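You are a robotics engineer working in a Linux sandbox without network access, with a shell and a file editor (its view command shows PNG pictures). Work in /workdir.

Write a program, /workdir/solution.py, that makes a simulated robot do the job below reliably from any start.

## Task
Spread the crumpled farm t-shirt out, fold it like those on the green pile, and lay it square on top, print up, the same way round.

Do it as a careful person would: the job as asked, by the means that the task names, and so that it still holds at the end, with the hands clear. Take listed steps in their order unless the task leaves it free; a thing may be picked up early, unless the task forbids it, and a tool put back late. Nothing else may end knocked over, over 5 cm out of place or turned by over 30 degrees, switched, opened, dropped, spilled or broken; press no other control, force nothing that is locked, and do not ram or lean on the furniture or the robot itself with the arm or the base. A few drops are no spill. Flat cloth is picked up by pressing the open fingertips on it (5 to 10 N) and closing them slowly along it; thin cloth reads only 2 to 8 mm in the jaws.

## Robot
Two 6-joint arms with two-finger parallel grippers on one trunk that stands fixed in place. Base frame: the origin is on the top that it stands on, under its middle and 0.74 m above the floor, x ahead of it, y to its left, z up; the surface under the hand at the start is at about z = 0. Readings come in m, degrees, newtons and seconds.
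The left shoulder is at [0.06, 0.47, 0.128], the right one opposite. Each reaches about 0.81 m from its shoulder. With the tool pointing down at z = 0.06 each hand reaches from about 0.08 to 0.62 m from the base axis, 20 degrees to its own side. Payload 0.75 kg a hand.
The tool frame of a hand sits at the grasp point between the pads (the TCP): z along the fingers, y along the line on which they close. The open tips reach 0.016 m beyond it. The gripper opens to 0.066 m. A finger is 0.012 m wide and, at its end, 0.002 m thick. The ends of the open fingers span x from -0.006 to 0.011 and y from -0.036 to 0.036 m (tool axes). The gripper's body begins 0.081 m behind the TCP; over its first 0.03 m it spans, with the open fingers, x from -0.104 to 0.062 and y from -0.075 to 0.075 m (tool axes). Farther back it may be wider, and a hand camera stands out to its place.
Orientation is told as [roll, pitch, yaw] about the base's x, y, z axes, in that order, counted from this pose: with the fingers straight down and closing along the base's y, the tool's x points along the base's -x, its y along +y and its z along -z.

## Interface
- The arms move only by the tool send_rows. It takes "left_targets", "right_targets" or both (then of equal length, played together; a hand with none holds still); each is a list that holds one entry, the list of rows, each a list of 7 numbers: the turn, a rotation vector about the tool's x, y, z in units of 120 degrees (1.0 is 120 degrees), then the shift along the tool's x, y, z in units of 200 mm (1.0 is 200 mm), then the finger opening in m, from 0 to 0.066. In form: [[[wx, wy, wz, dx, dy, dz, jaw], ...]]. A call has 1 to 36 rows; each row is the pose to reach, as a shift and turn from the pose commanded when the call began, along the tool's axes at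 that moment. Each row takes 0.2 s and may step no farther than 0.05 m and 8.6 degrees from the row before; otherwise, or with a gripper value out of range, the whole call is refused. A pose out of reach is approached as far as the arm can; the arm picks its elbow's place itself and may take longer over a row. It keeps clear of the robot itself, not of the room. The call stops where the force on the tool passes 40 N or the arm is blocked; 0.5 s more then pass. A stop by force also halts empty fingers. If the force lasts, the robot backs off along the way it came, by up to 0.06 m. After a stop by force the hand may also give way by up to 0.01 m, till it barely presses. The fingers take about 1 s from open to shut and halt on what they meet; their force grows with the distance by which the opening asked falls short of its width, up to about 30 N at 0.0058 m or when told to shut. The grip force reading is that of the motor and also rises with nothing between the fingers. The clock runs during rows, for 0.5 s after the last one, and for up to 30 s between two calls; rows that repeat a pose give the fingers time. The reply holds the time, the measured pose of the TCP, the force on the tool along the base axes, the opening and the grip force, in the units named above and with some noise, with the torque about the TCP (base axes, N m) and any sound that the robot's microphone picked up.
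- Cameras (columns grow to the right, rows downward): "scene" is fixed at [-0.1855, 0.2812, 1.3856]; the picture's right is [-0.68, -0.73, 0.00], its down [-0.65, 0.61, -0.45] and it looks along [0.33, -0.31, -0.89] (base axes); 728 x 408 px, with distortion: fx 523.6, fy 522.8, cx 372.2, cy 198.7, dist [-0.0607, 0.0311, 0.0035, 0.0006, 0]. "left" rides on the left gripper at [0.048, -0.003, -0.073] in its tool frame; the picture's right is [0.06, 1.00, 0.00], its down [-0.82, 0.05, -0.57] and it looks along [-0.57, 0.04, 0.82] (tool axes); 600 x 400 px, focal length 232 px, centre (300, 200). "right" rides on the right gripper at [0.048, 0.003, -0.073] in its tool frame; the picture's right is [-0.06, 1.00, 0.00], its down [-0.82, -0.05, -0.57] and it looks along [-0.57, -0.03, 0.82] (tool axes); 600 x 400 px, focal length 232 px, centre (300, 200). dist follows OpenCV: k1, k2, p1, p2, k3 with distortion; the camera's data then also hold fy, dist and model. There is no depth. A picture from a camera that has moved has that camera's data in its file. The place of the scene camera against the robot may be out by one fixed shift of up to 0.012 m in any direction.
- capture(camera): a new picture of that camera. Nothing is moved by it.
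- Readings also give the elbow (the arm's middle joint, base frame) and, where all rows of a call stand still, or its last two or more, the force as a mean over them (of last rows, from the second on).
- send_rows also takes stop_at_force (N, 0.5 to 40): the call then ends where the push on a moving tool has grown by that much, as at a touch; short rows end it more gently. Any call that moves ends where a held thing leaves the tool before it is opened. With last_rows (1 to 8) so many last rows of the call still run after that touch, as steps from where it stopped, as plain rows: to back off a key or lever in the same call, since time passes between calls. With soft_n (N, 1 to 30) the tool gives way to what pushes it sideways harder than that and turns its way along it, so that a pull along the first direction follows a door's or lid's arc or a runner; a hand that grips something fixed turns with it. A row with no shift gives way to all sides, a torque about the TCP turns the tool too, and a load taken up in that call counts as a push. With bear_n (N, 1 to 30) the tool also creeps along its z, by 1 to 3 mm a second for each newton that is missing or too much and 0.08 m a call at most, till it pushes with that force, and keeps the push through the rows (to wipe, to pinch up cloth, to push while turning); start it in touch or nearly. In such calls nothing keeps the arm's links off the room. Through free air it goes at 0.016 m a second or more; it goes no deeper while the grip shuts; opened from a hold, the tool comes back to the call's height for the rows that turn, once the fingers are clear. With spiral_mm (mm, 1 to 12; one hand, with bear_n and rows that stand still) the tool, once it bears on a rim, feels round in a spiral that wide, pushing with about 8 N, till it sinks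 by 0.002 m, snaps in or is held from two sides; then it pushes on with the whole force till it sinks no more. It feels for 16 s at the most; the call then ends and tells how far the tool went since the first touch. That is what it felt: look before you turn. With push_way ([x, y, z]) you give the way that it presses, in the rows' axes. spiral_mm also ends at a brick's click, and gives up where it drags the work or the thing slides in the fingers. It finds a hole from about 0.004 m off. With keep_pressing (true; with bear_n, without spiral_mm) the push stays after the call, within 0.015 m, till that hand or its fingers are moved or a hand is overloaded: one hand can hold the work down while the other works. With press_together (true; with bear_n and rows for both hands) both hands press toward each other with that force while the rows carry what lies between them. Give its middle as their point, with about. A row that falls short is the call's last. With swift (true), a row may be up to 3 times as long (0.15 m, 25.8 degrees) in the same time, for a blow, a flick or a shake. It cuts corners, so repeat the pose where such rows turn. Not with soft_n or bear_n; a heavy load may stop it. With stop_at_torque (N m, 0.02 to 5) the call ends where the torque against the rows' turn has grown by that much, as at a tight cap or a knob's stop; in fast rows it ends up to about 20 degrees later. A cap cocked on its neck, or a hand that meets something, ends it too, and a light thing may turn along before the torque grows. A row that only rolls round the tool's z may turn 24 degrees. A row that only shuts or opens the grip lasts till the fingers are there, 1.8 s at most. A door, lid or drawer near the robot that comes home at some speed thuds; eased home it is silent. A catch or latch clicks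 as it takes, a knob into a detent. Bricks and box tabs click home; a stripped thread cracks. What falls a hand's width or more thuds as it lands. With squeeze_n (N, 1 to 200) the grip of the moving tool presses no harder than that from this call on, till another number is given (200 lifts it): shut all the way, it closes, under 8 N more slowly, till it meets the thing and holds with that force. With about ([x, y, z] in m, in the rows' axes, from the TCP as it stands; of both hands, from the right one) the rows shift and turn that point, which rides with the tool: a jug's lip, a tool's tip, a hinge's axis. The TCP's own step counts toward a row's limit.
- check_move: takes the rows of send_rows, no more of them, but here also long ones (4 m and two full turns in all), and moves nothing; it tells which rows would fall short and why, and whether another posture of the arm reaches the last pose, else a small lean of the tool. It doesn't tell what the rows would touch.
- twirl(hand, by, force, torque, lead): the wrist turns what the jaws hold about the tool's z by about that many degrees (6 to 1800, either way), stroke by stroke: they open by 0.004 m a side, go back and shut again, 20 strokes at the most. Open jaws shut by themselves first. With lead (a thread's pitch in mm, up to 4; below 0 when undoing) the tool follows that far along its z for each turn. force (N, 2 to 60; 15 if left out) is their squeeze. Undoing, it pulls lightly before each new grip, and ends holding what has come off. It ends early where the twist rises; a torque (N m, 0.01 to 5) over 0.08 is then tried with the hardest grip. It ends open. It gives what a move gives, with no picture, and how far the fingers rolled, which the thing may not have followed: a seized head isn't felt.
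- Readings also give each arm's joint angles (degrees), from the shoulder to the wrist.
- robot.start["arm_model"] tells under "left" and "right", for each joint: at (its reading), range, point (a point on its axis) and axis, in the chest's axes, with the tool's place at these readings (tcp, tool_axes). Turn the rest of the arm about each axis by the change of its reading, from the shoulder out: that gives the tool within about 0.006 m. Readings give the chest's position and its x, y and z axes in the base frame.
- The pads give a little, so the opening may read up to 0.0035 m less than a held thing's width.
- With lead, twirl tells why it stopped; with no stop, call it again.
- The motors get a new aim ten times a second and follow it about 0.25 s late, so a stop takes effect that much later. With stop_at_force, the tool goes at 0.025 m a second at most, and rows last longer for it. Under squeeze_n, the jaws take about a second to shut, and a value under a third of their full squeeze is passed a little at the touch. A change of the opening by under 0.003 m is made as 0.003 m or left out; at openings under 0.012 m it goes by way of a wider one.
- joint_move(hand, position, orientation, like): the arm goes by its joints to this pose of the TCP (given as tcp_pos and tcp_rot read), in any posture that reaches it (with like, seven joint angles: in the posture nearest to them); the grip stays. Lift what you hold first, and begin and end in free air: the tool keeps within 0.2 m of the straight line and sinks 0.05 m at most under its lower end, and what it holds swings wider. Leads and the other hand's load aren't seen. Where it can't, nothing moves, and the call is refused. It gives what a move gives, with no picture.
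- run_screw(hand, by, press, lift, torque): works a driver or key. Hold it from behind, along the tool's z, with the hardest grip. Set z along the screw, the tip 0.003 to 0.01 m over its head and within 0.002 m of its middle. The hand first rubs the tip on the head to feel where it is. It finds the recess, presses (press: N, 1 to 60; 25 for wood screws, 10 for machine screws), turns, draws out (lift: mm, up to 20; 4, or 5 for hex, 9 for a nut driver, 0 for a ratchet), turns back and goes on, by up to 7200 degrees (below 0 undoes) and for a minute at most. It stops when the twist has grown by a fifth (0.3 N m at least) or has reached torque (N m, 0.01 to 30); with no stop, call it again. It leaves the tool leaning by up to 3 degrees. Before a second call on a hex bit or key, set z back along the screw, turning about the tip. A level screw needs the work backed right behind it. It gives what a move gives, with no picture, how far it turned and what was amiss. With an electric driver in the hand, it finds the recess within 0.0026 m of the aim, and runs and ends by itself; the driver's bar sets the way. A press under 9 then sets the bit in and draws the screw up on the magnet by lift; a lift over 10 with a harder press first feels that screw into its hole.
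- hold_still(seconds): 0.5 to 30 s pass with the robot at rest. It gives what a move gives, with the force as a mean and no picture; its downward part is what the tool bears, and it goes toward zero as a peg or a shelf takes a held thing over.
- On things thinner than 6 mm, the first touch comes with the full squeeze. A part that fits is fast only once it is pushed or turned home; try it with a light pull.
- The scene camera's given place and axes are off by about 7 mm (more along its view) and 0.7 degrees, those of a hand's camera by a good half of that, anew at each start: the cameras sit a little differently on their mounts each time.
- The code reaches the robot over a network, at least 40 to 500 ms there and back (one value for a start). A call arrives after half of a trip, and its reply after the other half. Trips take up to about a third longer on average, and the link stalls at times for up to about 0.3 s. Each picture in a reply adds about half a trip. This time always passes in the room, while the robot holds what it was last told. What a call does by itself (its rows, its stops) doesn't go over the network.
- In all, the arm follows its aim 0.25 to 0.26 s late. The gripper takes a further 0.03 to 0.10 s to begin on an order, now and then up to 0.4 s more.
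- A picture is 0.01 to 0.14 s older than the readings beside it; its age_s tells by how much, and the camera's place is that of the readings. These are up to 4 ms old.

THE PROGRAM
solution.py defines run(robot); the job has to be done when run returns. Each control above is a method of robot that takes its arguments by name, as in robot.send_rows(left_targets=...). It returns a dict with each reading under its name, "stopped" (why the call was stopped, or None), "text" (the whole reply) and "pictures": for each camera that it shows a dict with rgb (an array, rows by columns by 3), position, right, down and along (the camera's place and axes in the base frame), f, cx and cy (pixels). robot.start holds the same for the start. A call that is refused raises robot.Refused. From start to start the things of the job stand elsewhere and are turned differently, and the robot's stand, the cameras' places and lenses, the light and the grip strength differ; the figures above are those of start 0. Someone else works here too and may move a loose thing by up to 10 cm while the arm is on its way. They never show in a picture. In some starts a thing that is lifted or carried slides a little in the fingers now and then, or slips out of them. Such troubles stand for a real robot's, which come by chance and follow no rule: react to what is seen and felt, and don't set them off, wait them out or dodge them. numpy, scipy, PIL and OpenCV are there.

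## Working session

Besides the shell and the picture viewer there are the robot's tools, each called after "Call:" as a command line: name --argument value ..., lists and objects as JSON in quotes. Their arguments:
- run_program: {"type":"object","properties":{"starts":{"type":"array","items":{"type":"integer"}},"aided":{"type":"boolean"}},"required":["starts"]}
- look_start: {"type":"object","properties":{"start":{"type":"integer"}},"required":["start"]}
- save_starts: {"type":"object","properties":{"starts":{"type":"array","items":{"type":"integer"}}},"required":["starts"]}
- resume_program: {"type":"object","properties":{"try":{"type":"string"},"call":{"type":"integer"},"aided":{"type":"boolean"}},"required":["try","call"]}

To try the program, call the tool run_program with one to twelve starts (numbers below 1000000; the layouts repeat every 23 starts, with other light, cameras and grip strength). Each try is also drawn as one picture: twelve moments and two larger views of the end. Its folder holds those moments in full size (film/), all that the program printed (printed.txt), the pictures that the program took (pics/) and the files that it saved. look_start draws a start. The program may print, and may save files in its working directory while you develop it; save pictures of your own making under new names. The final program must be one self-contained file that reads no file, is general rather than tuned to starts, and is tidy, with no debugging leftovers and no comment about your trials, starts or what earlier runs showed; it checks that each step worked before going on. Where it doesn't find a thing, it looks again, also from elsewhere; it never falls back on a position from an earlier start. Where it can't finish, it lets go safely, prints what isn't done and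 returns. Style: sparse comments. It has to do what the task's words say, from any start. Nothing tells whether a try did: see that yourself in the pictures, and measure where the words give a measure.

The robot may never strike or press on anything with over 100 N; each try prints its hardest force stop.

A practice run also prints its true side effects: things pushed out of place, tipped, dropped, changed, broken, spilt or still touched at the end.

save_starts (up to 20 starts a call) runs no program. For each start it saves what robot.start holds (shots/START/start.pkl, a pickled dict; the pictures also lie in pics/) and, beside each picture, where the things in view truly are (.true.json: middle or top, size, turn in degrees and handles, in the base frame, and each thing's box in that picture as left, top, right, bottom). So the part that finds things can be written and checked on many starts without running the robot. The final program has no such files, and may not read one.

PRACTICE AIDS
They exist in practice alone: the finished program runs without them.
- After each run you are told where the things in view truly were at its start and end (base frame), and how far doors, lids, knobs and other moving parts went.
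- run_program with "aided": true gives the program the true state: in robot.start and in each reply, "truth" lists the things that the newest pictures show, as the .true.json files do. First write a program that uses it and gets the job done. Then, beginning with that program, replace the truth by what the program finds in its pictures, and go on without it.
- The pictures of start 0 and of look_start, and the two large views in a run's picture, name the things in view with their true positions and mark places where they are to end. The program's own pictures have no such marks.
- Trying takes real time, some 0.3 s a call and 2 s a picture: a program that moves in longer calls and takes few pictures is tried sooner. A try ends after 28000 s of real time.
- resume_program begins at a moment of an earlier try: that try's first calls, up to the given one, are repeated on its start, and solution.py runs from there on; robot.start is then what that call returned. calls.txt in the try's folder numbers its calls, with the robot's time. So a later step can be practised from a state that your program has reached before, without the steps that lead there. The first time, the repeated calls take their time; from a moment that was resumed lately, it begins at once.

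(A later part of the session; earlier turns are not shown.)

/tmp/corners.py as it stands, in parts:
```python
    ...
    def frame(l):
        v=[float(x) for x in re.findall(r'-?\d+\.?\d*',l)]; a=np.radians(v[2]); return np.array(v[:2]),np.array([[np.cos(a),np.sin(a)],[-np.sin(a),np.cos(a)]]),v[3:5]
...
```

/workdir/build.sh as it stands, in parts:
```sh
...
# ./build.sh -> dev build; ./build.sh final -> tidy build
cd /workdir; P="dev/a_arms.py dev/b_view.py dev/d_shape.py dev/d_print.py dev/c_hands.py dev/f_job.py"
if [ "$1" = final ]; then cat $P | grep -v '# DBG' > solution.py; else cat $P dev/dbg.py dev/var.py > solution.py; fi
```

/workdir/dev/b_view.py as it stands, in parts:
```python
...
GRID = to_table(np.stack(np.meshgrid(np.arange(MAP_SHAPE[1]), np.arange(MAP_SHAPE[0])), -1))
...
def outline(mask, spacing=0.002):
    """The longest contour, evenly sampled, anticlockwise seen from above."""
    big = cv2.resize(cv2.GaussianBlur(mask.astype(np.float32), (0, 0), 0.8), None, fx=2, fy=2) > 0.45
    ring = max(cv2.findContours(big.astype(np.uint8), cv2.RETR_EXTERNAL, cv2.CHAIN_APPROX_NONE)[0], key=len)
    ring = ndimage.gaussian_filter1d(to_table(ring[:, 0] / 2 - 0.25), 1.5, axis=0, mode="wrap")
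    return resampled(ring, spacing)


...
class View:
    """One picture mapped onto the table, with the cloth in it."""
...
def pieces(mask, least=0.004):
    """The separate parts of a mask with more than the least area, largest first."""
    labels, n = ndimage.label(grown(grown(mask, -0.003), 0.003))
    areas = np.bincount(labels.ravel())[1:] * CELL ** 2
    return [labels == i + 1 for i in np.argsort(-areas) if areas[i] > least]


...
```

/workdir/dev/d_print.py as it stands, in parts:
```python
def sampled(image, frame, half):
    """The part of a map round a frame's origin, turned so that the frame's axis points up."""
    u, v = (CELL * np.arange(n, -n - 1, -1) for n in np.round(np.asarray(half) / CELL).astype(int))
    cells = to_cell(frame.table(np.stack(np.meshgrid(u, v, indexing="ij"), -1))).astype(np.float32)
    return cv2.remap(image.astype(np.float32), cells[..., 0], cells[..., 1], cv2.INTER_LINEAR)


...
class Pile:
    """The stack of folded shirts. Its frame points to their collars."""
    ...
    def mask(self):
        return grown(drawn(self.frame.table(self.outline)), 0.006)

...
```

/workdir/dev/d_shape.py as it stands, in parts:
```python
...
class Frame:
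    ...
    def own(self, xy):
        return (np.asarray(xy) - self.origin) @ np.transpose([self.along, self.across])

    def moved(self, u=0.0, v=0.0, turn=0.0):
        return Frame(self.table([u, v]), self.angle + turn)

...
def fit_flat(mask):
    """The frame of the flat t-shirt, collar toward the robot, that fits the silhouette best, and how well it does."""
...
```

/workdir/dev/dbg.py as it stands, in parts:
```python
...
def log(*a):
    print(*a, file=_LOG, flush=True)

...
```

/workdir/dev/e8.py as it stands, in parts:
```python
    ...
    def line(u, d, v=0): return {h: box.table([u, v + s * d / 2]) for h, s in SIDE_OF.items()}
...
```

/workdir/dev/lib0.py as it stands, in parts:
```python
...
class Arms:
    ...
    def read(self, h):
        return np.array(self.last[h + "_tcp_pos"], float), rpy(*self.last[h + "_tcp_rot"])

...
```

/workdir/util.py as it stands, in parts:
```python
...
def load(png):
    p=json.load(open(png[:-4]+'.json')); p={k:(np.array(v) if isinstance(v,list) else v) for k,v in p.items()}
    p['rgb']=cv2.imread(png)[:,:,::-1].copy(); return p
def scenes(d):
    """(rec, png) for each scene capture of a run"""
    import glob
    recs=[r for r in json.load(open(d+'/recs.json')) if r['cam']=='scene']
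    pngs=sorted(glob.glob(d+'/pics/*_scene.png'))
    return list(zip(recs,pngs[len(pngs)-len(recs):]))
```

```bash
cd /workdir; python truth.py 021 0 2 3 4 5 6 9 10 13 15 17 23 2>&1 | cut -c1-260; python truth.py 022 1 7 8 11 12 14 16 18 20 21 22 | cut -c1-260; nproc; ls runs | tail -30
```

```text
0 [0.23  0.168] top 0.044 0.047 open 0.27 0.3 corners FL FR NR NL [[-30, -5], [-32, 11], [-4, 2], [-2, -19]] neck [109.  -1.] [-0.004 -0.003  5.   ] 0.92  [0.015 0.008 0.012 0.023]
2 [0.221 0.173] top 0.051 0.048 open 0.28 0.28 corners FL FR NR NL [[-33, 6], [-8, -27], [-1, 3], [-6, -19]] neck [115.  -1.] [ 0.004 -0.004  0.   ] 0.9  [0.021 0.006 0.008 0.013]
2 [0.225 0.182] top 0.051 0.044 open 0.3 0.29 corners FL FR NR NL [[-36, 10], [-27, -9], [7, -12], [8, -15]] neck [110.  11.] [-0.001  0.01   4.   ] 0.86  [0.016 0.016 0.02  0.005]
3 [0.207 0.175] top 0.056 0.049 open 0.26 0.28 corners FL FR NR NL [[-31, -10], [-44, 13], [-4, -14], [7, -14]] neck [98. 32.] [-0.004  0.006  3.   ] 0.91  [0.008 0.007 0.008 0.014]
4 [0.225 0.181] top 0.05 0.043 open 0.27 0.3 corners FL FR NR NL [[-33, -7], [-29, -6], [4, 7], [-2, -13]] neck [109.  -7.] [-0.    -0.001  2.   ] 0.85  [0.011 0.011 0.014 0.019]
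4 [0.218 0.186] top 0.048 0.041 open 0.28 0.3 corners FL FR NR NL [[-52, 4], [-36, 13], [-4, 11], [16, -27]] neck [101.  -1.] [-0.004 -0.001  1.   ] 0.87  [0.007 0.016 0.008 0.028]
5 [0.221 0.176] top 0.043 0.036 open 0.28 0.29 corners FL FR NR NL [[-11, -7], [-31, 4], [7, -4], [3, -8]] neck [106.   4.] [-0.    -0.001 -1.   ] 0.96  [0.017 0.007 0.007 0.016]
6 [0.214 0.188] top 0.046 0.042 open 0.27 0.29 corners FL FR NR NL [[-20, -3], [-50, 13], [2, -9], [-9, -5]] neck [103.   4.] [0.002 0.004 3.   ] 0.88  [0.012 0.006 0.007 0.02 ]
9 [0.22  0.182] top 0.044 0.039 open 0.27 0.28 corners FL FR NR NL [[-28, -8], [-28, 2], [-4, -6], [0, -19]] neck [105. -14.] [-0.002 -0.005 -1.   ] 0.91  [0.01  0.007 0.01  0.018]
9 [0.208 0.182] top 0.046 0.041 open 0.26 0.26 corners FL FR NR NL [[-24, -25], [-31, 1], [-9, -19], [-11, -13]] neck [101.  -8.] [-0.002 -0.001 -1.   ] 0.92  [0.006 0.008 0.014 0.01 ]
10 [0.209 0.215] top 0.043 0.037 open 0.31 0.33 corners FL FR NR NL [[-52, 16], [-56, 50], [-16, 27], [-9, -10]] neck [98.  7.] [ 0.    -0.003  1.   ] 0.9  [0.004 0.005 0.025 0.036]
13 [0.213 0.174] top 0.049 0.044 open 0.25 0.24 corners FL FR NR NL [[-16, -11], [-22, -24], [-19, -7], [-9, -23]] neck [105.   6.] [0.    0.001 2.   ] 0.86  [ 0.011  0.005 -0.     0.001]
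15 [0.224 0.189] top 0.068 0.056 open 0.3 0.3 corners FL FR NR NL [[-26, -2], [11, -34], [1, -2], [-16, -11]] neck [118. -12.] [ 0.003 -0.002 -4.   ] 0.87  [0.023 0.01  0.009 0.013]
15 [0.227 0.201] top 0.045 0.045 open 0.31 0.31 corners FL FR NR NL [[-33, 6], [-34, -4], [5, 6], [-2, -4]] neck [106.  -5.] [-0.002 -0.003 -1.   ] 0.91  [0.015 0.014 0.015 0.023]
23 [0.226 0.202] top 0.039 0.041 open 0.3 0.27 corners FL FR NR NL [[-60, 6], [6, -48], [-10, 8], [-23, -35]] neck [107.   2.] [-0.003 -0.005  9.   ] 0.83  [0.019 0.002 0.006 0.039]
1 [0.218 0.173] top 0.047 0.048 open 0.27 0.27 corners FL FR NR NL [[-39, -5], [-21, -20], [-12, -5], [1, -24]] neck [105.   1.] 0.89 [-0.003 -0.009 -4.   ] box [-0.001  0.002  0.627] [0.22 0.18] out 0.015 far left near right [0.006 0.017 0.007 0.005]
1 [0.218 0.173] top 0.047 0.045 open 0.27 0.27 corners FL FR NR NL [[-40, -6], [-22, -21], [-3, -9], [5, -23]] neck [103.   1.] 0.87 [-0.006 -0.007 -1.   ] box [-0.003  0.002  0.224] [0.222 0.181] out 0.015 far left near right [0.006 0.017 0.009 0.005]
7 [0.227 0.193] top 0.044 0.039 open 0.3 0.3 corners FL FR NR NL [[-28, 8], [-18, -16], [-2, -14], [-20, 8]] neck [112.   7.] 0.95 [ 0.01  -0.004 -2.   ] box [0.001 0.004 6.664] [0.23  0.205] out 0.012 far left near right [0.014 0.026 0.008 0.019]
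7 [0.227 0.193] top 0.044 0.036 open 0.3 0.32 corners FL FR NR NL [[-28, 8], [-16, -16], [-1, -13], [-16, 6]] neck [112.   8.] 0.95 [ 0.008 -0.004 -2.   ] box [0.    0.005 6.521] [0.232 0.206] out 0.013 far left near right [0.014 0.026 0.008 0.021]
8 [0.229 0.17 ] top 0.05 0.054 open 0.26 0.28 corners FL FR NR NL [[-32, -2], [-16, -19], [4, -7], [-2, -10]] neck [111. -12.] 0.93 [ 0.008 -0.019 -6.   ] box [0.    0.003 0.122] [0.229 0.19 ] out 0.007 far left near right [0.013 0.008 0.009 0.008]
8 [0.229 0.17 ] top 0.05 0.05 open 0.26 0.29 corners FL FR NR NL [[-32, -1], [-16, -19], [5, -6], [8, -17]] neck [109. -11.] 0.92 [ 0.007 -0.017 -4.   ] box [-0.001  0.003  0.547] [0.229 0.191] out 0.006 far left near right [0.011 0.01  0.011 0.008]
11 [0.22  0.172] top 0.059 0.051 open 0.26 0.28 corners FL FR NR NL [[-38, -1], [-21, -20], [10, -17], [-12, -3]] neck [111. -10.] 0.92 [  0.007  -0.011 -10.   ] box [ 0.     0.001 -0.606] [0.231 0.178] out 0.005 far left near right [0.015 0.003 0.013 0.001]
11 [0.22  0.172] top 0.059 0.05 open 0.26 0.29 corners FL FR NR NL [[-39, -2], [-21, -19], [16, -18], [-7, -2]] neck [109. -11.] 0.87 [  0.003  -0.008 -10.   ] box [-0.002  0.001 -1.223] [0.232 0.181] out 0.006 far left near right [0.011 0.005 0.017 0.003]
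12 [0.222 0.169] top 0.047 0.046 open 0.27 0.27 corners FL FR NR NL [[-34, 2], [-26, -26], [-3, -9], [1, -7]] neck [100.   0.] 0.93 [-0.    -0.005 -4.   ] box [-0.005  0.005  0.866] [0.219 0.18 ] out 0.006 far left near right [0.004 0.009 0.008 0.001]
12 [0.222 0.169] top 0.047 0.043 open 0.27 0.28 corners FL FR NR NL [[-34, 2], [-35, -18], [0, -12], [2, -4]] neck [100.   0.] 0.94 [-0.002 -0.003 -4.   ] box [-0.006  0.006  0.794] [0.22  0.179] out 0.008 far left near right [0.004 0.011 0.01  0.001]
14 [0.214 0.176] top 0.046 0.044 open 0.25 0.26 corners FL FR NR NL [[-36, 6], [-18, -41], [-7, -9], [-8, -17]] neck [102.  22.] 0.93 [ 0.004 -0.003 -1.   ] box [-0.004  0.003  1.315] [0.223 0.177] out 0.009 far left near right [ 0.009  0.012  0.009 -0.003]
14 [0.214 0.176] top 0.046 0.04 open 0.25 0.26 corners FL FR NR NL [[-37, 6], [-20, -42], [-5, -11], [-3, -18]] neck [101.  22.] 0.93 [ 0.002 -0.002  0.   ] box [-0.005  0.003  1.425] [0.222 0.177] out 0.009 far left near right [ 0.009  0.012  0.009 -0.003]
16 [0.23  0.183] top 0.049 0.043 open 0.29 0.32 corners FL FR NR NL [[-50, 12], [7, -13], [3, -3], [-3, -6]] neck [122. -31.] 0.92 [ 0.019 -0.035 -5.   ] box [0.006 0.003 1.632] [0.24  0.198] out 0.007 far left near right [0.028 0.017 0.01  0.012]
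16 [0.23  0.183] top 0.049 0.041 open 0.29 0.32 corners FL FR NR NL [[-48, 14], [7, -14], [4, -3], [0, -6]] neck [122. -31.] 0.93 [ 0.019 -0.035 -6.   ] box [0.005 0.004 0.637] [0.242 0.203] out 0.007 far left near right [0.026 0.019 0.01  0.012]
18 [0.212 0.169] top 0.065 0.05 open 0.25 0.26 corners FL FR NR NL [[-27, -25], [-27, 6], [6, -11], [-9, -14]] neck [109. -29.] 0.85 [ 0.005 -0.025 -3.   ] box [ 0.001 -0.    -0.957] [0.22  0.197] out 0.005 far left near right [0.01  0.009 0.005 0.013]
18 [0.212 0.169] top 0.065 0.048 open 0.25 0.27 corners FL FR NR NL [[-28, -25], [-27, 5], [2, -3], [-1, -12]] neck [108. -27.] 0.86 [ 0.002 -0.024 -5.   ] box [-0.001 -0.001 -0.193] [0.222 0.197] out 0.005 far left near right [0.01  0.009 0.007 0.013]
20 [0.231 0.174] top 0.049 0.041 open 0.28 0.29 corners FL FR NR NL [[-3, -15], [-26, -2], [1, -10], [-14, -6]] neck [117.  -8.] 0.93 [  0.014  -0.005 -11.   ] box [ 0.005  0.004 -3.313] [0.233 0.186] out 0.006 far left near right [0.022 0.009 0.009 0.004]
20 [0.231 0.174] top 0.049 0.04 open 0.28 0.29 corners FL FR NR NL [[-4, -17], [-26, -2], [1, -10], [-9, -5]] neck [117.  -8.] 0.92 [  0.012  -0.002 -11.   ] box [ 0.004  0.004 -3.371] [0.234 0.185] out 0.006 far left near right [0.022 0.009 0.011 0.004]
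21 [0.228 0.169] top 0.043 0.044 open 0.26 0.27 corners FL FR NR NL [[-26, -16], [-8, -14], [-5, -7], [1, -14]] neck [111. -35.] 0.92 [  0.005  -0.031 -10.   ] box [-0.     0.002 -0.628] [0.226 0.196] out 0.006 far left near right [0.017 0.01  0.007 0.008]
21 [0.228 0.169] top 0.043 0.043 open 0.26 0.28 corners FL FR NR NL [[-21, -22], [-8, -15], [-4, -9], [1, -11]] neck [110. -34.] 0.93 [  0.004  -0.028 -10.   ] box [-0.001  0.003 -0.952] [0.227 0.194] out 0.006 far left near right [0.015 0.01  0.009 0.006]
22 [0.217 0.167] top 0.044 0.039 open 0.27 0.28 corners FL FR NR NL [[-22, -6], [-25, -8], [-10, -2], [0, -21]] neck [107.  13.] 0.94 [0.008 0.001 3.   ] box [ 0.     0.005 -0.46 ] [0.221 0.188] out 0.005 far left near right [0.014 0.01  0.006 0.004]
22 [0.217 0.167] top 0.044 0.037 open 0.27 0.29 corners FL FR NR NL [[-22, -6], [-33, -2], [-7, -3], [4, -18]] neck [107.  12.] 0.94 [0.006 0.002 2.   ] box [-0.001  0.004 -0.401] [0.224 0.189] out 0.005 far left near right [0.014 0.01  0.008 0.003]
2
020_start19
020_start20
020_start21
020_start22
020_start7
020_start8
021_start0
021_start10
021_start13
021_start15
021_start17
021_start2
021_start23
021_start3
021_start4
021_start5
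021_start6
021_start9
022_start1
022_start11
022_start12
022_start14
022_start16
022_start18
022_start19
022_start20
022_start21
022_start22
022_start7
022_start8
```

```bash
cd /workdir; cat util.py; grep -n "FLAT\|PROFILE\|state\|pic scene\|sleeve" runs/022_start16/log.txt | cut -c1-220 | head -40; python - <<'E'
import json
r=json.load(open('runs/022_start16/recs.json'))
for t in r[8]['truth']: print(t)
E
```

```text
import pickle, json, numpy as np, cv2
def project(p, P):
    P=np.asarray(P,float); d=P-np.asarray(p['position'])
    z=d@np.asarray(p['along']); x=d@np.asarray(p['right'])/z; y=d@np.asarray(p['down'])/z
    if 'dist' in p:
        k1,k2,p1,p2,k3=p['dist']; r=x*x+y*y; g=1+k1*r+k2*r*r+k3*r**3
        x,y=x*g+2*p1*x*y+p2*(r+2*x*x), y*g+p1*(r+2*y*y)+2*p2*x*y
    return np.stack([p['f']*x+p['cx'],p.get('fy',p['f'])*y+p['cy']],-1)
def top(p,z=0,x0=-0.15,x1=0.7,y0=-0.7,y1=0.7,res=0.001,grid=True):
    xs=np.arange(x1,x0,-res); ys=np.arange(y1,y0,-res)
    X,Y=np.meshgrid(xs,ys,indexing='ij')
    uv=project(p,np.stack([X,Y,np.full_like(X,z)],-1)).astype(np.float32)
    im=cv2.remap(p['rgb'][:,:,::-1].copy(),uv[...,0],uv[...,1],cv2.INTER_CUBIC)
    if grid:
        for x in np.arange(np.ceil(x0*10)/10,x1,0.1):
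            r=int((x1-x)/res); im[min(r,len(im)-1),::4]=(255,0,0); cv2.putText(im,f'{x:.1f}',(0,r),0,0.45,(0,255,255),1)
        for y in np.arange(np.ceil(y0*10)/10,y1,0.1):
            c=int((y1-y)/res); im[::4,min(c,im.shape[1]-1)]=(255,0,0); cv2.putText(im,f'{y:.1f}',(c,12),0,0.45,(0,255,255),1)
    return im
def load(png):
    p=json.load(open(png[:-4]+'.json')); p={k:(np.array(v) if isinstance(v,list) else v) for k,v in p.items()}
    p['rgb']=cv2.imread(png)[:,:,::-1].copy(); return p
def scenes(d):
    """(rec, png) for each scene capture of a run"""
    import glob
    recs=[r for r in json.load(open(d+'/recs.json')) if r['cam']=='scene']
    pngs=sorted(glob.glob(d+'/pics/*_scene.png'))
    return list(zip(recs,pngs[len(pngs)-len(recs):]))
3:#2 pic scene t=None ([[0.189, 0.108, 0.002], [0.208, 0.16, 0.002], [0.193, 0.218, 0.001], [0.254, 0.091, 0.001]], [0.197, 0.173, 0.056], 0.17, 0.117)
4:#3 pic scene t=None ([[0.189, 0.108, 0.002], [0.208, 0.16, 0.002], [0.193, 0.218, 0.001], [0.254, 0.091, 0.001]], [0.197, 0.173, 0.056], 0.17, 0.117)
5:#4 pic scene t=None ([[0.189, 0.108, 0.002], [0.208, 0.16, 0.002], [0.193, 0.218, 0.001], [0.254, 0.091, 0.001]], [0.197, 0.173, 0.056], 0.17, 0.117)
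6:state 0.11 187 0.0 None 0 0
18:#14 pic scene t=None ([[0.353, 0.421, 0.01], [0.315, 0.28, 0.014], [0.362, -0.012, 0.023], [0.437, 0.334, 0.006]], [0.417, 0.093, 0.002], 0.47, 0.059)
40:#32 pic scene t=None ([[0.485, 0.354, 0.008], [0.29, 0.142, 0.016], [0.425, -0.136, 0.019], [0.211, 0.196, 0.007]], [0.313, -0.042, 0.002], 0.57, 0.028)
41:state 0.57 212 0.92 [ True False  True  True] 0 0
63:#49 pic scene t=None ([[0.206, 0.264, 0.002], [0.253, -0.039, 0.012], [0.523, -0.113, 0.003], [0.486, 0.362, 0.013]], [0.444, 0.116, 0.006], 0.7, 0.033)
64:state 0.62 213 0.92 [ True  True  True  True] 0 0
90:#68 pic scene t=None ([[0.518, 0.303, 0.011], [0.514, 0.0, 0.012], [0.162, -0.024, 0.018], [0.198, 0.381, 0.002]], [0.095, 0.152, 0.002], 0.91, 0.024)
91:state 0.93 180 0.94 [ True  True  True  True] 0 0
92:   FLAT 0.419 [[0.309, -0.23], [0.349, 0.209]]
93:#69 pic scene t=None ([[0.518, 0.303, 0.011], [0.514, 0.0, 0.012], [0.162, -0.024, 0.018], [0.198, 0.381, 0.002]], [0.095, 0.152, 0.002], 0.91, 0.024)
94:   sleeve 1 0.334 0.202
102:#75 pic scene t=None ([[0.521, 0.291, 0.011], [0.445, -0.007, 0.012], [0.164, 0.169, 0.017], [0.198, 0.381, 0.002]], [0.096, 0.151, 0.002], 0.7, 0.034)
107:#79 pic scene t=None ([[0.521, 0.291, 0.011], [0.444, -0.007, 0.012], [0.153, 0.184, 0.022], [0.198, 0.381, 0.002]], [0.096, 0.151, 0.002], 0.7, 0.033)
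108:   PROFILE fold_sleeve 1 [0.505 0.145] 179.4   72  147  107   75   57   55   53
120:#88 pic scene t=None ([[0.526, 0.303, 0.011], [0.526, 0.115, 0.033], [0.189, 0.163, 0.022], [0.197, 0.381, 0.002]], [0.109, 0.139, 0.002], 0.66, 0.034)
121:   PROFILE fold_hem 1 [0.516 0.157] 182.3   66   81   82   75   69   63   55
122:   sleeve -1 0.311 0.232
130:#94 pic scene t=None ([[0.527, 0.245, 0.009], [0.525, 0.116, 0.033], [0.189, 0.163, 0.017], [0.206, 0.16, 0.034]], [0.109, 0.139, 0.002], 0.48, 0.049)
135:#98 pic scene t=None ([[0.527, 0.245, 0.009], [0.525, 0.116, 0.033], [0.188, 0.164, 0.018], [0.209, 0.117, 0.029]], [0.109, 0.139, 0.002], 0.48, 0.038)
136:   PROFILE fold_sleeve -1 [0.517 0.157] 182.3  108  104   98   94   94   96   94
148:#107 pic scene t=None ([[0.52, 0.201, 0.013], [0.526, 0.116, 0.034], [0.188, 0.164, 0.018], [0.209, 0.117, 0.029]], [0.109, 0.139, 0.002], 0.47, 0.037)
149:   PROFILE fold_hem -1 [0.517 0.157] 182.4   93  101   98   95   95   96   95
172:#125 pic scene t=None ([[0.493, 0.217, 0.014], [0.502, 0.117, 0.012], [0.457, 0.174, 0.012], [0.424, 0.23, 0.019]], [0.569, 0.167, 0.002], 0.29, 0.055)
184:#135 pic scene t=None ([[0.494, 0.217, 0.011], [0.501, 0.118, 0.013], [0.458, 0.174, 0.011], [0.424, 0.23, 0.018]], [0.569, 0.166, 0.002], 0.29, 0.049)
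199:#144 pic scene t=None ([[0.492, 0.222, 0.01], [0.498, 0.118, 0.013], [0.458, 0.178, 0.012], [0.426, 0.218, 0.016]], [0.569, 0.165, 0.002], 0.26, 0.044)
202:#147 pic scene t=None ([[0.229, -0.172, 0.049], [0.216, -0.29, 0.056], [0.189, -0.227, 0.053], [0.167, -0.156, 0.065]], [0.289, -0.259, 0.02], 0.27, 0.117)
205:#149 pic scene t=None ([[0.206, -0.18, 0.047], [0.196, -0.298, 0.055], [0.167, -0.236, 0.053], [0.145, -0.168, 0.074]], [0.28, -0.262, 0.033], 0.28, 0.118)
212:#155 pic scene t=None ([[0.2, -0.174, 0.05], [0.189, -0.299, 0.055], [0.163, -0.236, 0.053], [0.135, -0.161, 0.058]], [0.275, -0.264, 0.041], 0.32, 0.085)
233:#171 pic scene t=None ([[0.2, -0.172, 0.049], [0.189, -0.299, 0.055], [0.163, -0.236, 0.053], [0.135, -0.159, 0.057]], [0.275, -0.264, 0.042], 0.32, 0.083)
{'name': 'green farm t-shirt', 'centre': [0.395, 0.093, 0.006], 'corners': [[0.467, -0.145, 0.009], [0.493, 0.36, 0.012], [0.212, 0.208, 0.007], [0.263, -0.015, 0.002]], 'top_z': 0.028, 'own_corners': [[0.485, 0.354, 0.008], [0.29, 0.142, 0.016], [0.425, -0.136, 0.019], [0.211, 0.196, 0.007]], 'lies_open': 0.57, 'neck': [0.313, -0.042, 0.002]}
{'name': 'folded green t-shirt', 'centre': [0.153, -0.233, 0.031], 'size': [0.189, 0.229, 0.021], 'yaw': -89.0, 'tilt': 0, 'foot_top_z': [0.021, 0.042]}
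{'name': 'folded green t-shirt', 'centre': [0.151, -0.23, 0.01], 'size': [0.189, 0.229, 0.021], 'yaw': -91.0, 'tilt': 0, 'foot_top_z': [-0.002, 0.022]}
{'name': 'castings tin', 'centre': [0.551, -0.172, 0.37], 'size': [0.058, 0.058, 0.06], 'yaw': -91.0, 'tilt': 0, 'foot_top_z': [0.34, 0.4]}
{'name': 'castings tin', 'centre': [0.545, -0.244, 0.37], 'size': [0.058, 0.058, 0.06], 'yaw': -99.0, 'tilt': 0, 'foot_top_z': [0.34, 0.4]}
{'name': 'worm tea bottle', 'centre': [0.546, -0.1, 0.395], 'size': [0.042, 0.042, 0.11], 'yaw': -82.0, 'tilt': 0, 'foot_top_z': [0.34, 0.45]}
{'name': 'worm tea bottle', 'centre': [0.55, -0.04, 0.395], 'size': [0.042, 0.042, 0.11], 'yaw': -84.0, 'tilt': 0, 'foot_top_z': [0.34, 0.45]}
{'name': 'castings tin', 'centre': [0.551, -0.316, 0.37], 'size': [0.058, 0.058, 0.06], 'yaw': -94.0, 'tilt': 0, 'foot_top_z': [0.34, 0.4]}
{'name': 'worm tea bottle', 'centre': [0.547, 0.02, 0.395], 'size': [0.042, 0.042, 0.11], 'yaw': -95.0, 'tilt': 0, 'foot_top_z': [0.34, 0.45]}
{'name': 'worm tea bottle', 'centre': [0.549, 0.08, 0.395], 'size': [0.042, 0.042, 0.11], 'yaw': -99.0, 'tilt': 0, 'foot_top_z': [0.34, 0.45]}
{'name': 'worm tea bottle', 'centre': [0.548, 0.14, 0.395], 'size': [0.042, 0.042, 0.11], 'yaw': -90.0, 'tilt': 0, 'foot_top_z': [0.34, 0.45]}
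```

```bash
cd /workdir; cat > /tmp/reg.py <<'E'
import re,glob,json,sys,numpy as np
sys.path.insert(0,'/workdir')
src=''.join(open('/workdir/dev/'+f).read() for f in ('a_arms.py','b_view.py','d_shape.py','d_print.py'))
exec(src); log=lambda *a:None
from util import load,scenes
np.set_printoptions(suppress=True,linewidth=220,precision=2)
rows=[];tiles=[]
for d in sorted(glob.glob('/workdir/runs/02[0-9]_start*'),key=lambda d:(d.split('/')[-1][:3],int(d.split('start')[1]))):
    try: L=open(d+'/log.txt').read().split('\n'); sc={r['n']:(r,p) for r,p in scenes(d)}
    except FileNotFoundError: continue
    r0,p0=sc[min(sc)]
    try: pile=Pile(View(load(p0)))
    except Trouble: continue
    tp=[t for t in r0['truth'] if t['name']=='folded green t-shirt' and t['centre'][2]>0.02][0]
    off=pile.frame.origin-tp['centre'][:2]
    cur={}
    for l in L:
        t=l.split()
        m=re.match(r'#(\d+) pic scene',l)
        if m: n=int(m[1])
        if l.startswith('   FLAT'): cur={'n':n}
        if l.startswith('   PROFILE fold_hem'): cur['p'+t[2]]=np.array(t[-7:],float)
        if l.startswith('STRIP'): cur['strip']=float(re.findall(r'[\d.]+',l)[-1])
        if l.startswith('PACKET') and 'strip' in cur and 'p1' in cur and 'p-1' in cur:
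            m=re.match(r'PACKET \[.*?\] \S+ \[(.*?)\].*print \[(.*?)\] (\S+)',l); pr=np.array(m[2].split(),float)
            r,p=sc[cur['n']]; v=View(load(p)); mask=pieces(v.cloth&~pile.mask())[0]; fr,fit=fit_flat(mask)
            sh=[t for t in r['truth'] if t['name']=='green farm t-shirt'][0]
            nk=fr.own(np.array(sh['neck'][:2])+off)
            if cur['p-1'][5]<150: rows.append([cur['p1'][4:].mean(),cur['p-1'][4:].mean(),1e3*nk[1],1e3*pr[1]])
            print(d.split('/')[-1],np.round(off,3),np.array(rows[-1]),nk.round(3))
            im=sampled(v.rgb,fr.moved(0.39),(0.07,0.13)); im=cv2.resize((im[...,::-1]*230).clip(0,255).astype(np.uint8),None,fx=2.2,fy=2.2,interpolation=cv2.INTER_CUBIC)
            cv2.line(im,(im.shape[1]//2,0),(im.shape[1]//2,25),(0,0,255),1)
            cv2.putText(im,d.split('/')[-1].replace('_start',':')+' %.0f'%(1e3*nk[1]),(2,150),0,0.45,(255,255,255),1); tiles.append(im)
            cur={}
A=np.array(rows); X=np.c_[A[:,:3],np.ones(len(A))]
for cols in ([0,1,3],[0,1,2,3]):
    c=np.linalg.lstsq(X[:,cols],A[:,3],rcond=None)[0]; print(c,(X[:,cols]@c-A[:,3]).std(),A.std(0),A.mean(0))
while len(tiles)%5: tiles.append(tiles[0]*0)
cv2.imwrite('/tmp/necks.jpg',np.vstack([np.hstack(tiles[i:i+5]) for i in range(0,len(tiles),5)]))
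E
python /tmp/reg.py
```

```text
020_start1 [-0.   -0.01] [ 88.33  78.33  11.93 -12.  ] [0.43 0.01]
020_start7 [-0.01 -0.01] [ 75.    94.     1.83 -16.  ] [0.43 0.  ]
020_start8 [ 0.01 -0.01] [96.   74.33  7.81 -2.  ] [0.43 0.01]
020_start11 [-0.01  0.01] [90.67 68.33  7.71 -3.  ] [0.43 0.01]
020_start14 [-0.01  0.03] [91.33 76.33 13.38 -8.  ] [0.43 0.01]
020_start16 [-0.01 -0.01] [ 90.    72.33   5.43 -15.  ] [0.43 0.01]
020_start18 [ 0.01 -0.01] [97.67 65.67  4.44 -1.  ] [0.43 0.  ]
020_start19 [-0.02  0.01] [ 86.67  81.67   7.41 -10.  ] [0.42 0.01]
020_start20 [-0.01  0.01] [91.67 74.    8.43 -2.  ] [0.43 0.01]
020_start21 [ 0.01 -0.01] [91.67 74.    8.43 -2.  ] [0.44 0.  ]
020_start22 [0.01 0.03] [84.   77.67  1.61 -5.  ] [0.43 0.  ]
021_start0 [-0.01  0.02] [86.33 69.33  3.86 -8.  ] [0.43 0.  ]
021_start2 [-0.02  0.  ] [82.   78.    3.36 -4.  ] [0.43 0.  ]
021_start2 [-0.02  0.  ] [88.   75.33  6.62 -8.  ] [0.43 0.01]
021_start3 [-0.03  0.  ] [85.67 61.67 -9.45  9.  ] [ 0.43 -0.01]
021_start4 [-0.    0.01] [ 81.67  83.67   2.89 -14.  ] [0.44 0.  ]
021_start4 [-0.    0.01] [ 86.33  83.     4.02 -11.  ] [0.43 0.  ]
021_start5 [-0.01 -0.  ] [92.33 71.33 -2.71  5.  ] [ 0.44 -0.  ]
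021_start6 [-0.01 -0.  ] [94.67 65.33  6.59  6.  ] [0.43 0.01]
021_start9 [-0.02 -0.01] [94.   70.33 10.77 -3.  ] [0.42 0.01]
021_start9 [-0.02 -0.01] [78.33 78.67 -9.77  3.  ] [ 0.43 -0.01]
021_start10 [-0.01 -0.  ] [95.33 81.    9.75  1.  ] [0.43 0.01]
021_start13 [-0.01  0.01] [87.   72.    1.54 -2.  ] [0.44 0.  ]
021_start15 [-0.   -0.01] [84.   80.33  0.52  1.  ] [0.43 0.  ]
021_start15 [-0.   -0.01] [83.67 83.    4.35 -3.  ] [0.44 0.  ]
021_start17 [-0.02  0.01] [101.   73.   -5.3   6. ] [ 0.43 -0.01]
021_start23 [-0.01  0.  ] [89.33 78.33  8.46  0.  ] [0.42 0.01]
022_start1 [-0.   -0.01] [ 77.33  80.     4.81 -13.  ] [0.44 0.01]
022_start7 [-0.01 -0.01] [ 79.67  78.67  12.63 -13.  ] [0.43 0.01]
022_start8 [ 0.01 -0.01] [ 75.33  81.33  10.38 -21.  ] [0.44 0.01]
022_start11 [-0.01  0.01] [ 81.    66.33  10.23 -13.  ] [0.43 0.01]
022_start12 [-0.    0.01] [ 78.    74.67   3.86 -11.  ] [0.44 0.  ]
022_start14 [-0.01  0.03] [79.33 69.33  5.7  -9.  ] [0.44 0.01]
022_start16 [-0.01 -0.01] [ 62.33  95.33   2.22 -35.  ] [0.43 0.  ]
022_start18 [ 0.01 -0.01] [ 78.33  76.67  17.79 -22.  ] [0.43 0.02]
022_start20 [-0.01  0.01] [81.67 74.67  3.49 -4.  ] [0.43 0.  ]
022_start21 [ 0.01 -0.01] [ 67.67  88.     3.21 -27.  ] [0.44 0.  ]
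022_start22 [0.01 0.03] [83.33 71.    0.15 -0.  ] [0.43 0.  ]
[  0.67  -0.36 -36.5 ] 5.888381602910398 [8.02 7.25 5.69 9.34] [85.   76.3   4.86 -7.14]
[  0.74  -0.28  -0.71 -45.61] 4.295204825505585 [8.02 7.25 5.69 9.34] [85.   76.3   4.86 -7.14]
```

View /tmp/necks.jpg

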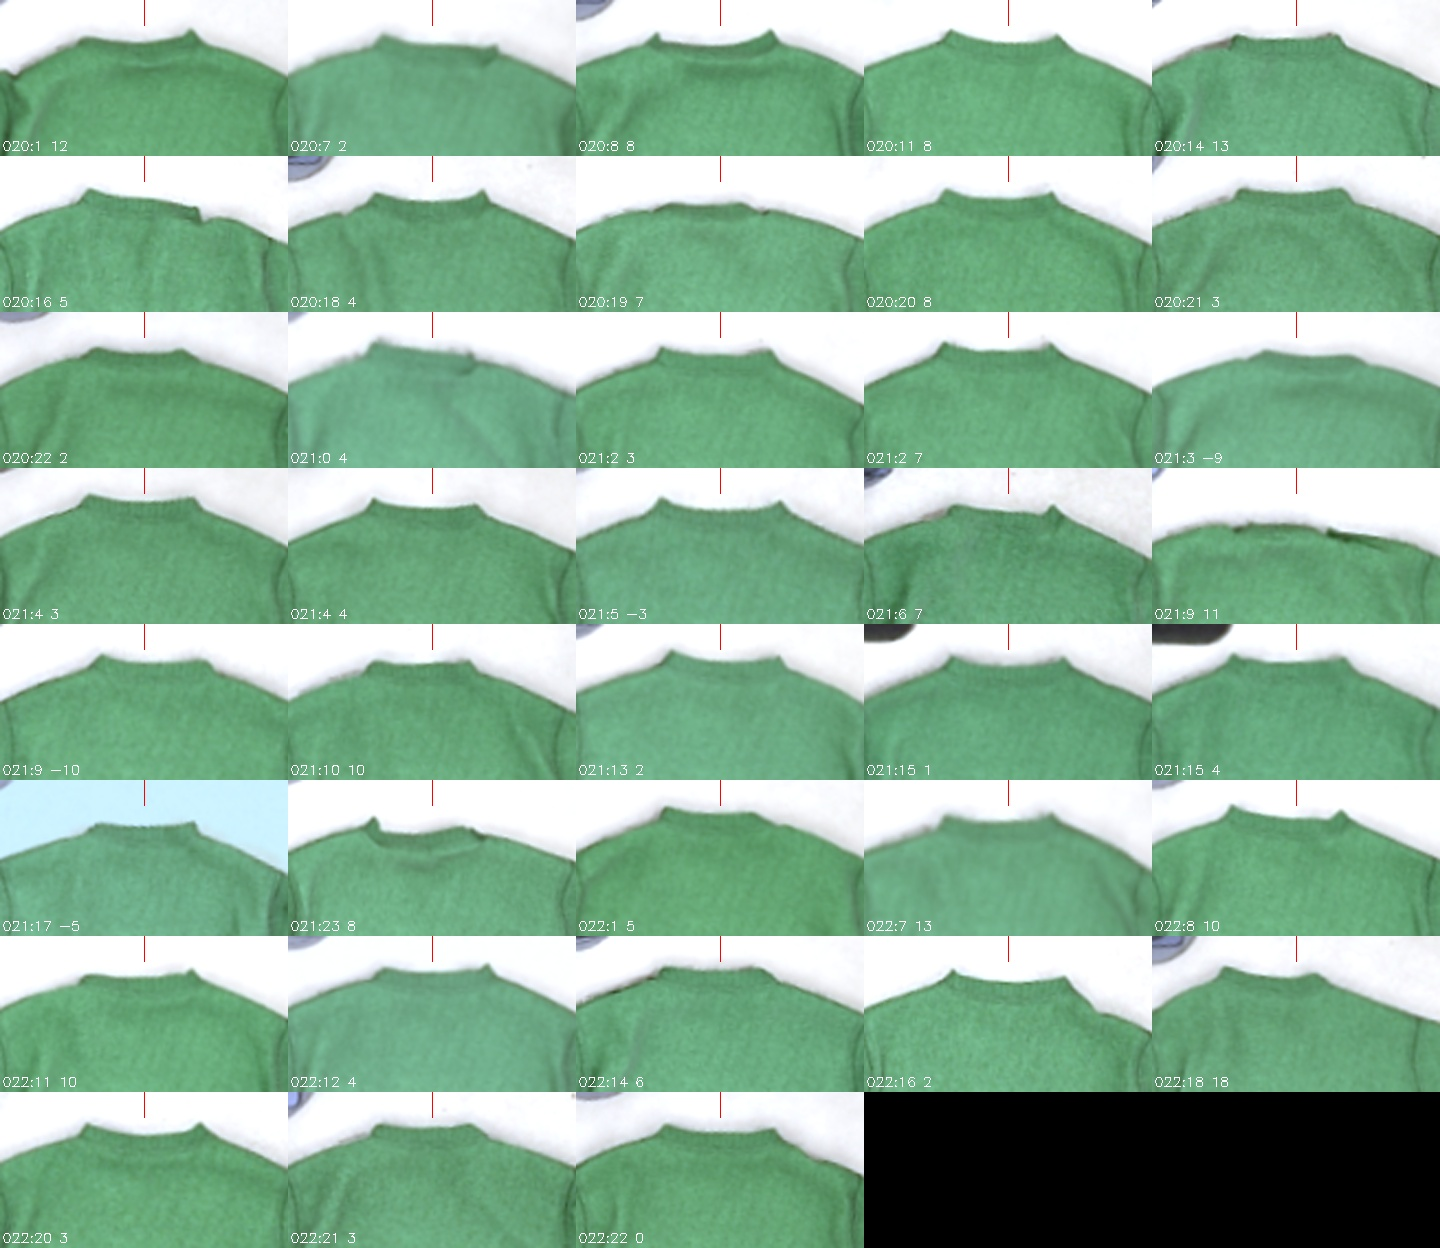

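```bash
cd /workdir; cat > /tmp/reg2.py <<'E'
import re,glob,json,sys,pickle,numpy as np
sys.path.insert(0,'/workdir')
src=''.join(open('/workdir/dev/'+f).read() for f in ('a_arms.py','b_view.py','d_shape.py','d_print.py'))
exec(src); log=lambda *a:None
from util import load,scenes
out=[]
for d in sorted(glob.glob('/workdir/runs/02[0-9]_start*'),key=lambda d:(d.split('/')[-1][:3],int(d.split('start')[1]))):
    try: L=open(d+'/log.txt').read().split('\n'); sc={r['n']:(r,p) for r,p in scenes(d)}
    except FileNotFoundError: continue
    r0,p0=sc[min(sc)]
    try: pile=Pile(View(load(p0)))
    except Trouble: continue
    tp=[t for t in r0['truth'] if t['name']=='folded green t-shirt' and t['centre'][2]>0.02][0]
    off=pile.frame.origin-tp['centre'][:2]
    cur={}
    for l in L:
        t=l.split()
        m=re.match(r'#(\d+) pic scene',l)
        if m: n=int(m[1])
        if l.startswith('   FLAT'): cur={'n':n}
        if l.startswith('   PROFILE fold_hem'): cur['p'+t[2]]=np.array(t[-7:],float)
        if l.startswith('STRIP'): cur['strip']=float(re.findall(r'[\d.]+',l)[-1])
        if l.startswith('PACKET') and 'strip' in cur and 'p1' in cur and 'p-1' in cur:
            m=re.match(r'PACKET \[.*?\] \S+ \[(.*?)\].*print \[(.*?)\] (\S+)',l); pr=np.array(m[2].split(),float)
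            r,p=sc[cur['n']]; v=View(load(p)); mask=pieces(v.cloth&~pile.mask())[0]; fr,fit=fit_flat(mask)
            sh=[t for t in r['truth'] if t['name']=='green farm t-shirt'][0]
            nk=fr.own(np.array(sh['neck'][:2])+off)
            if cur['p-1'][5]<150: out.append(dict(d=d,R=cur['p1'][4:].mean(),L=cur['p-1'][4:].mean(),nk=nk,aside=1e3*pr[1],uv=fr.own(outline(mask)),cells=fr.own(GRID[mask])))
            cur={}
pickle.dump(out,open('/tmp/necks.pkl','wb'))
E
python /tmp/reg2.py; cat > /tmp/reg3.py <<'E'
import pickle,numpy as np
np.set_printoptions(suppress=True,linewidth=220,precision=2)
D=pickle.load(open('/tmp/necks.pkl','rb'))
def top(d,h):
    c=d['cells']; c=c[abs(c[:,1])<0.11]; u0=np.percentile(d['uv'][(abs(d['uv'][:,1])<0.05)&(d['uv'][:,0]>0.3),0],50)
    return c[c[:,0]>u0-h,1].mean()
def band(d,h0,h1):
    c=d['cells']; c=c[abs(c[:,1])<0.13]; u0=np.percentile(d['uv'][(abs(d['uv'][:,1])<0.05)&(d['uv'][:,0]>0.3),0],50)
    return c[(c[:,0]>u0-h1)&(c[:,0]<u0-h0),1].mean()
def bump(d,w):
    uv=d['uv']; uv=uv[(uv[:,0]>0.34)&(abs(uv[:,1])<0.13)]; uv=uv[np.argsort(uv[:,1])]
    f=lambda v: np.interp(v,uv[:,1],uv[:,0])
    cs=np.arange(-0.03,0.0301,0.001); o=np.linspace(0,w,8)
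    s=[sum((f(c+s*(0.05-o))-f(c+s*(0.05+o))).mean() for s in (1,-1)) for c in cs]
    return cs[np.argmax(s)]
def bump2(d,w,r=0.05):
    uv=d['uv']; uv=uv[(uv[:,0]>0.34)&(abs(uv[:,1])<0.13)]; uv=uv[np.argsort(uv[:,1])]
    cs=np.arange(-0.025,0.0251,0.001)[:,None]; o=np.linspace(0,w,8)
    f=lambda v: np.interp(v,uv[:,1],uv[:,0])
    s=np.min([ (f(cs+s*(r-o))-f(cs+s*(r+o))).mean(1) for s in (1,-1)],0)
    return cs[np.argmax(s),0]
E={'true':lambda d:d['nk'][1]}
for h in (0.006,0.01,0.015,0.025): E['top%g'%h]=lambda d,h=h:top(d,h)
E['band']=lambda d:band(d,0.003,0.012)
for w in (0.012,0.02,0.03): E['bump%g'%w]=lambda d,w=w:bump(d,w); E['bump2 %g'%w]=lambda d,w=w:bump2(d,w)
y=np.array([d['aside'] for d in D]); t=np.array([d['nk'][1] for d in D])*1e3
for k,f in E.items():
    e=1e3*np.array([f(d) for d in D]); X=np.c_[[d['R'] for d in D],[d['L'] for d in D],e,np.ones(len(D))]
    c=np.linalg.lstsq(X,y,rcond=None)[0]
    print(k.ljust(12),'mean %.1f sd %.1f vs true %.1f'%(e.mean(),e.std(),(e-t).std()),c,'res %.2f'%(X@c-y).std())
E
python /tmp/reg3.py
```

```text
true         mean 4.9 sd 5.7 vs true 0.0 [  0.74  -0.28  -0.71 -45.61] res 4.30
top0.006     mean 9.5 sd 9.2 vs true 8.4 [  0.7   -0.32  -0.25 -39.36] res 5.44
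top0.01      mean 9.0 sd 8.0 vs true 7.4 [  0.7   -0.31  -0.29 -40.25] res 5.41
top0.015     mean 8.5 sd 7.0 vs true 6.5 [  0.72  -0.3   -0.37 -42.36] res 5.31
top0.025     mean 8.1 sd 5.7 vs true 5.9 [  0.7   -0.3   -0.47 -40.02] res 5.24
band         mean 8.5 sd 7.1 vs true 6.4 [  0.71  -0.29  -0.35 -42.01] res 5.35
bump0.012    mean 5.0 sd 8.6 vs true 7.3 [  0.76  -0.29  -0.21 -49.09] res 5.62
bump2 0.012  mean 2.7 sd 8.5 vs true 8.6 [  0.67  -0.35  -0.14 -37.  ] res 5.77
bump0.02     mean 4.6 sd 10.4 vs true 9.8 [  0.7   -0.34  -0.11 -40.37] res 5.78
bump2 0.02   mean 3.8 sd 6.1 vs true 5.3 [  0.74  -0.24  -0.44 -50.5 ] res 5.29
bump0.03     mean 2.9 sd 12.1 vs true 10.5 [  0.7   -0.31  -0.16 -42.93] res 5.57
bump2 0.03   mean 5.9 sd 7.0 vs true 5.8 [  0.8   -0.24  -0.37 -54.08] res 5.36
```

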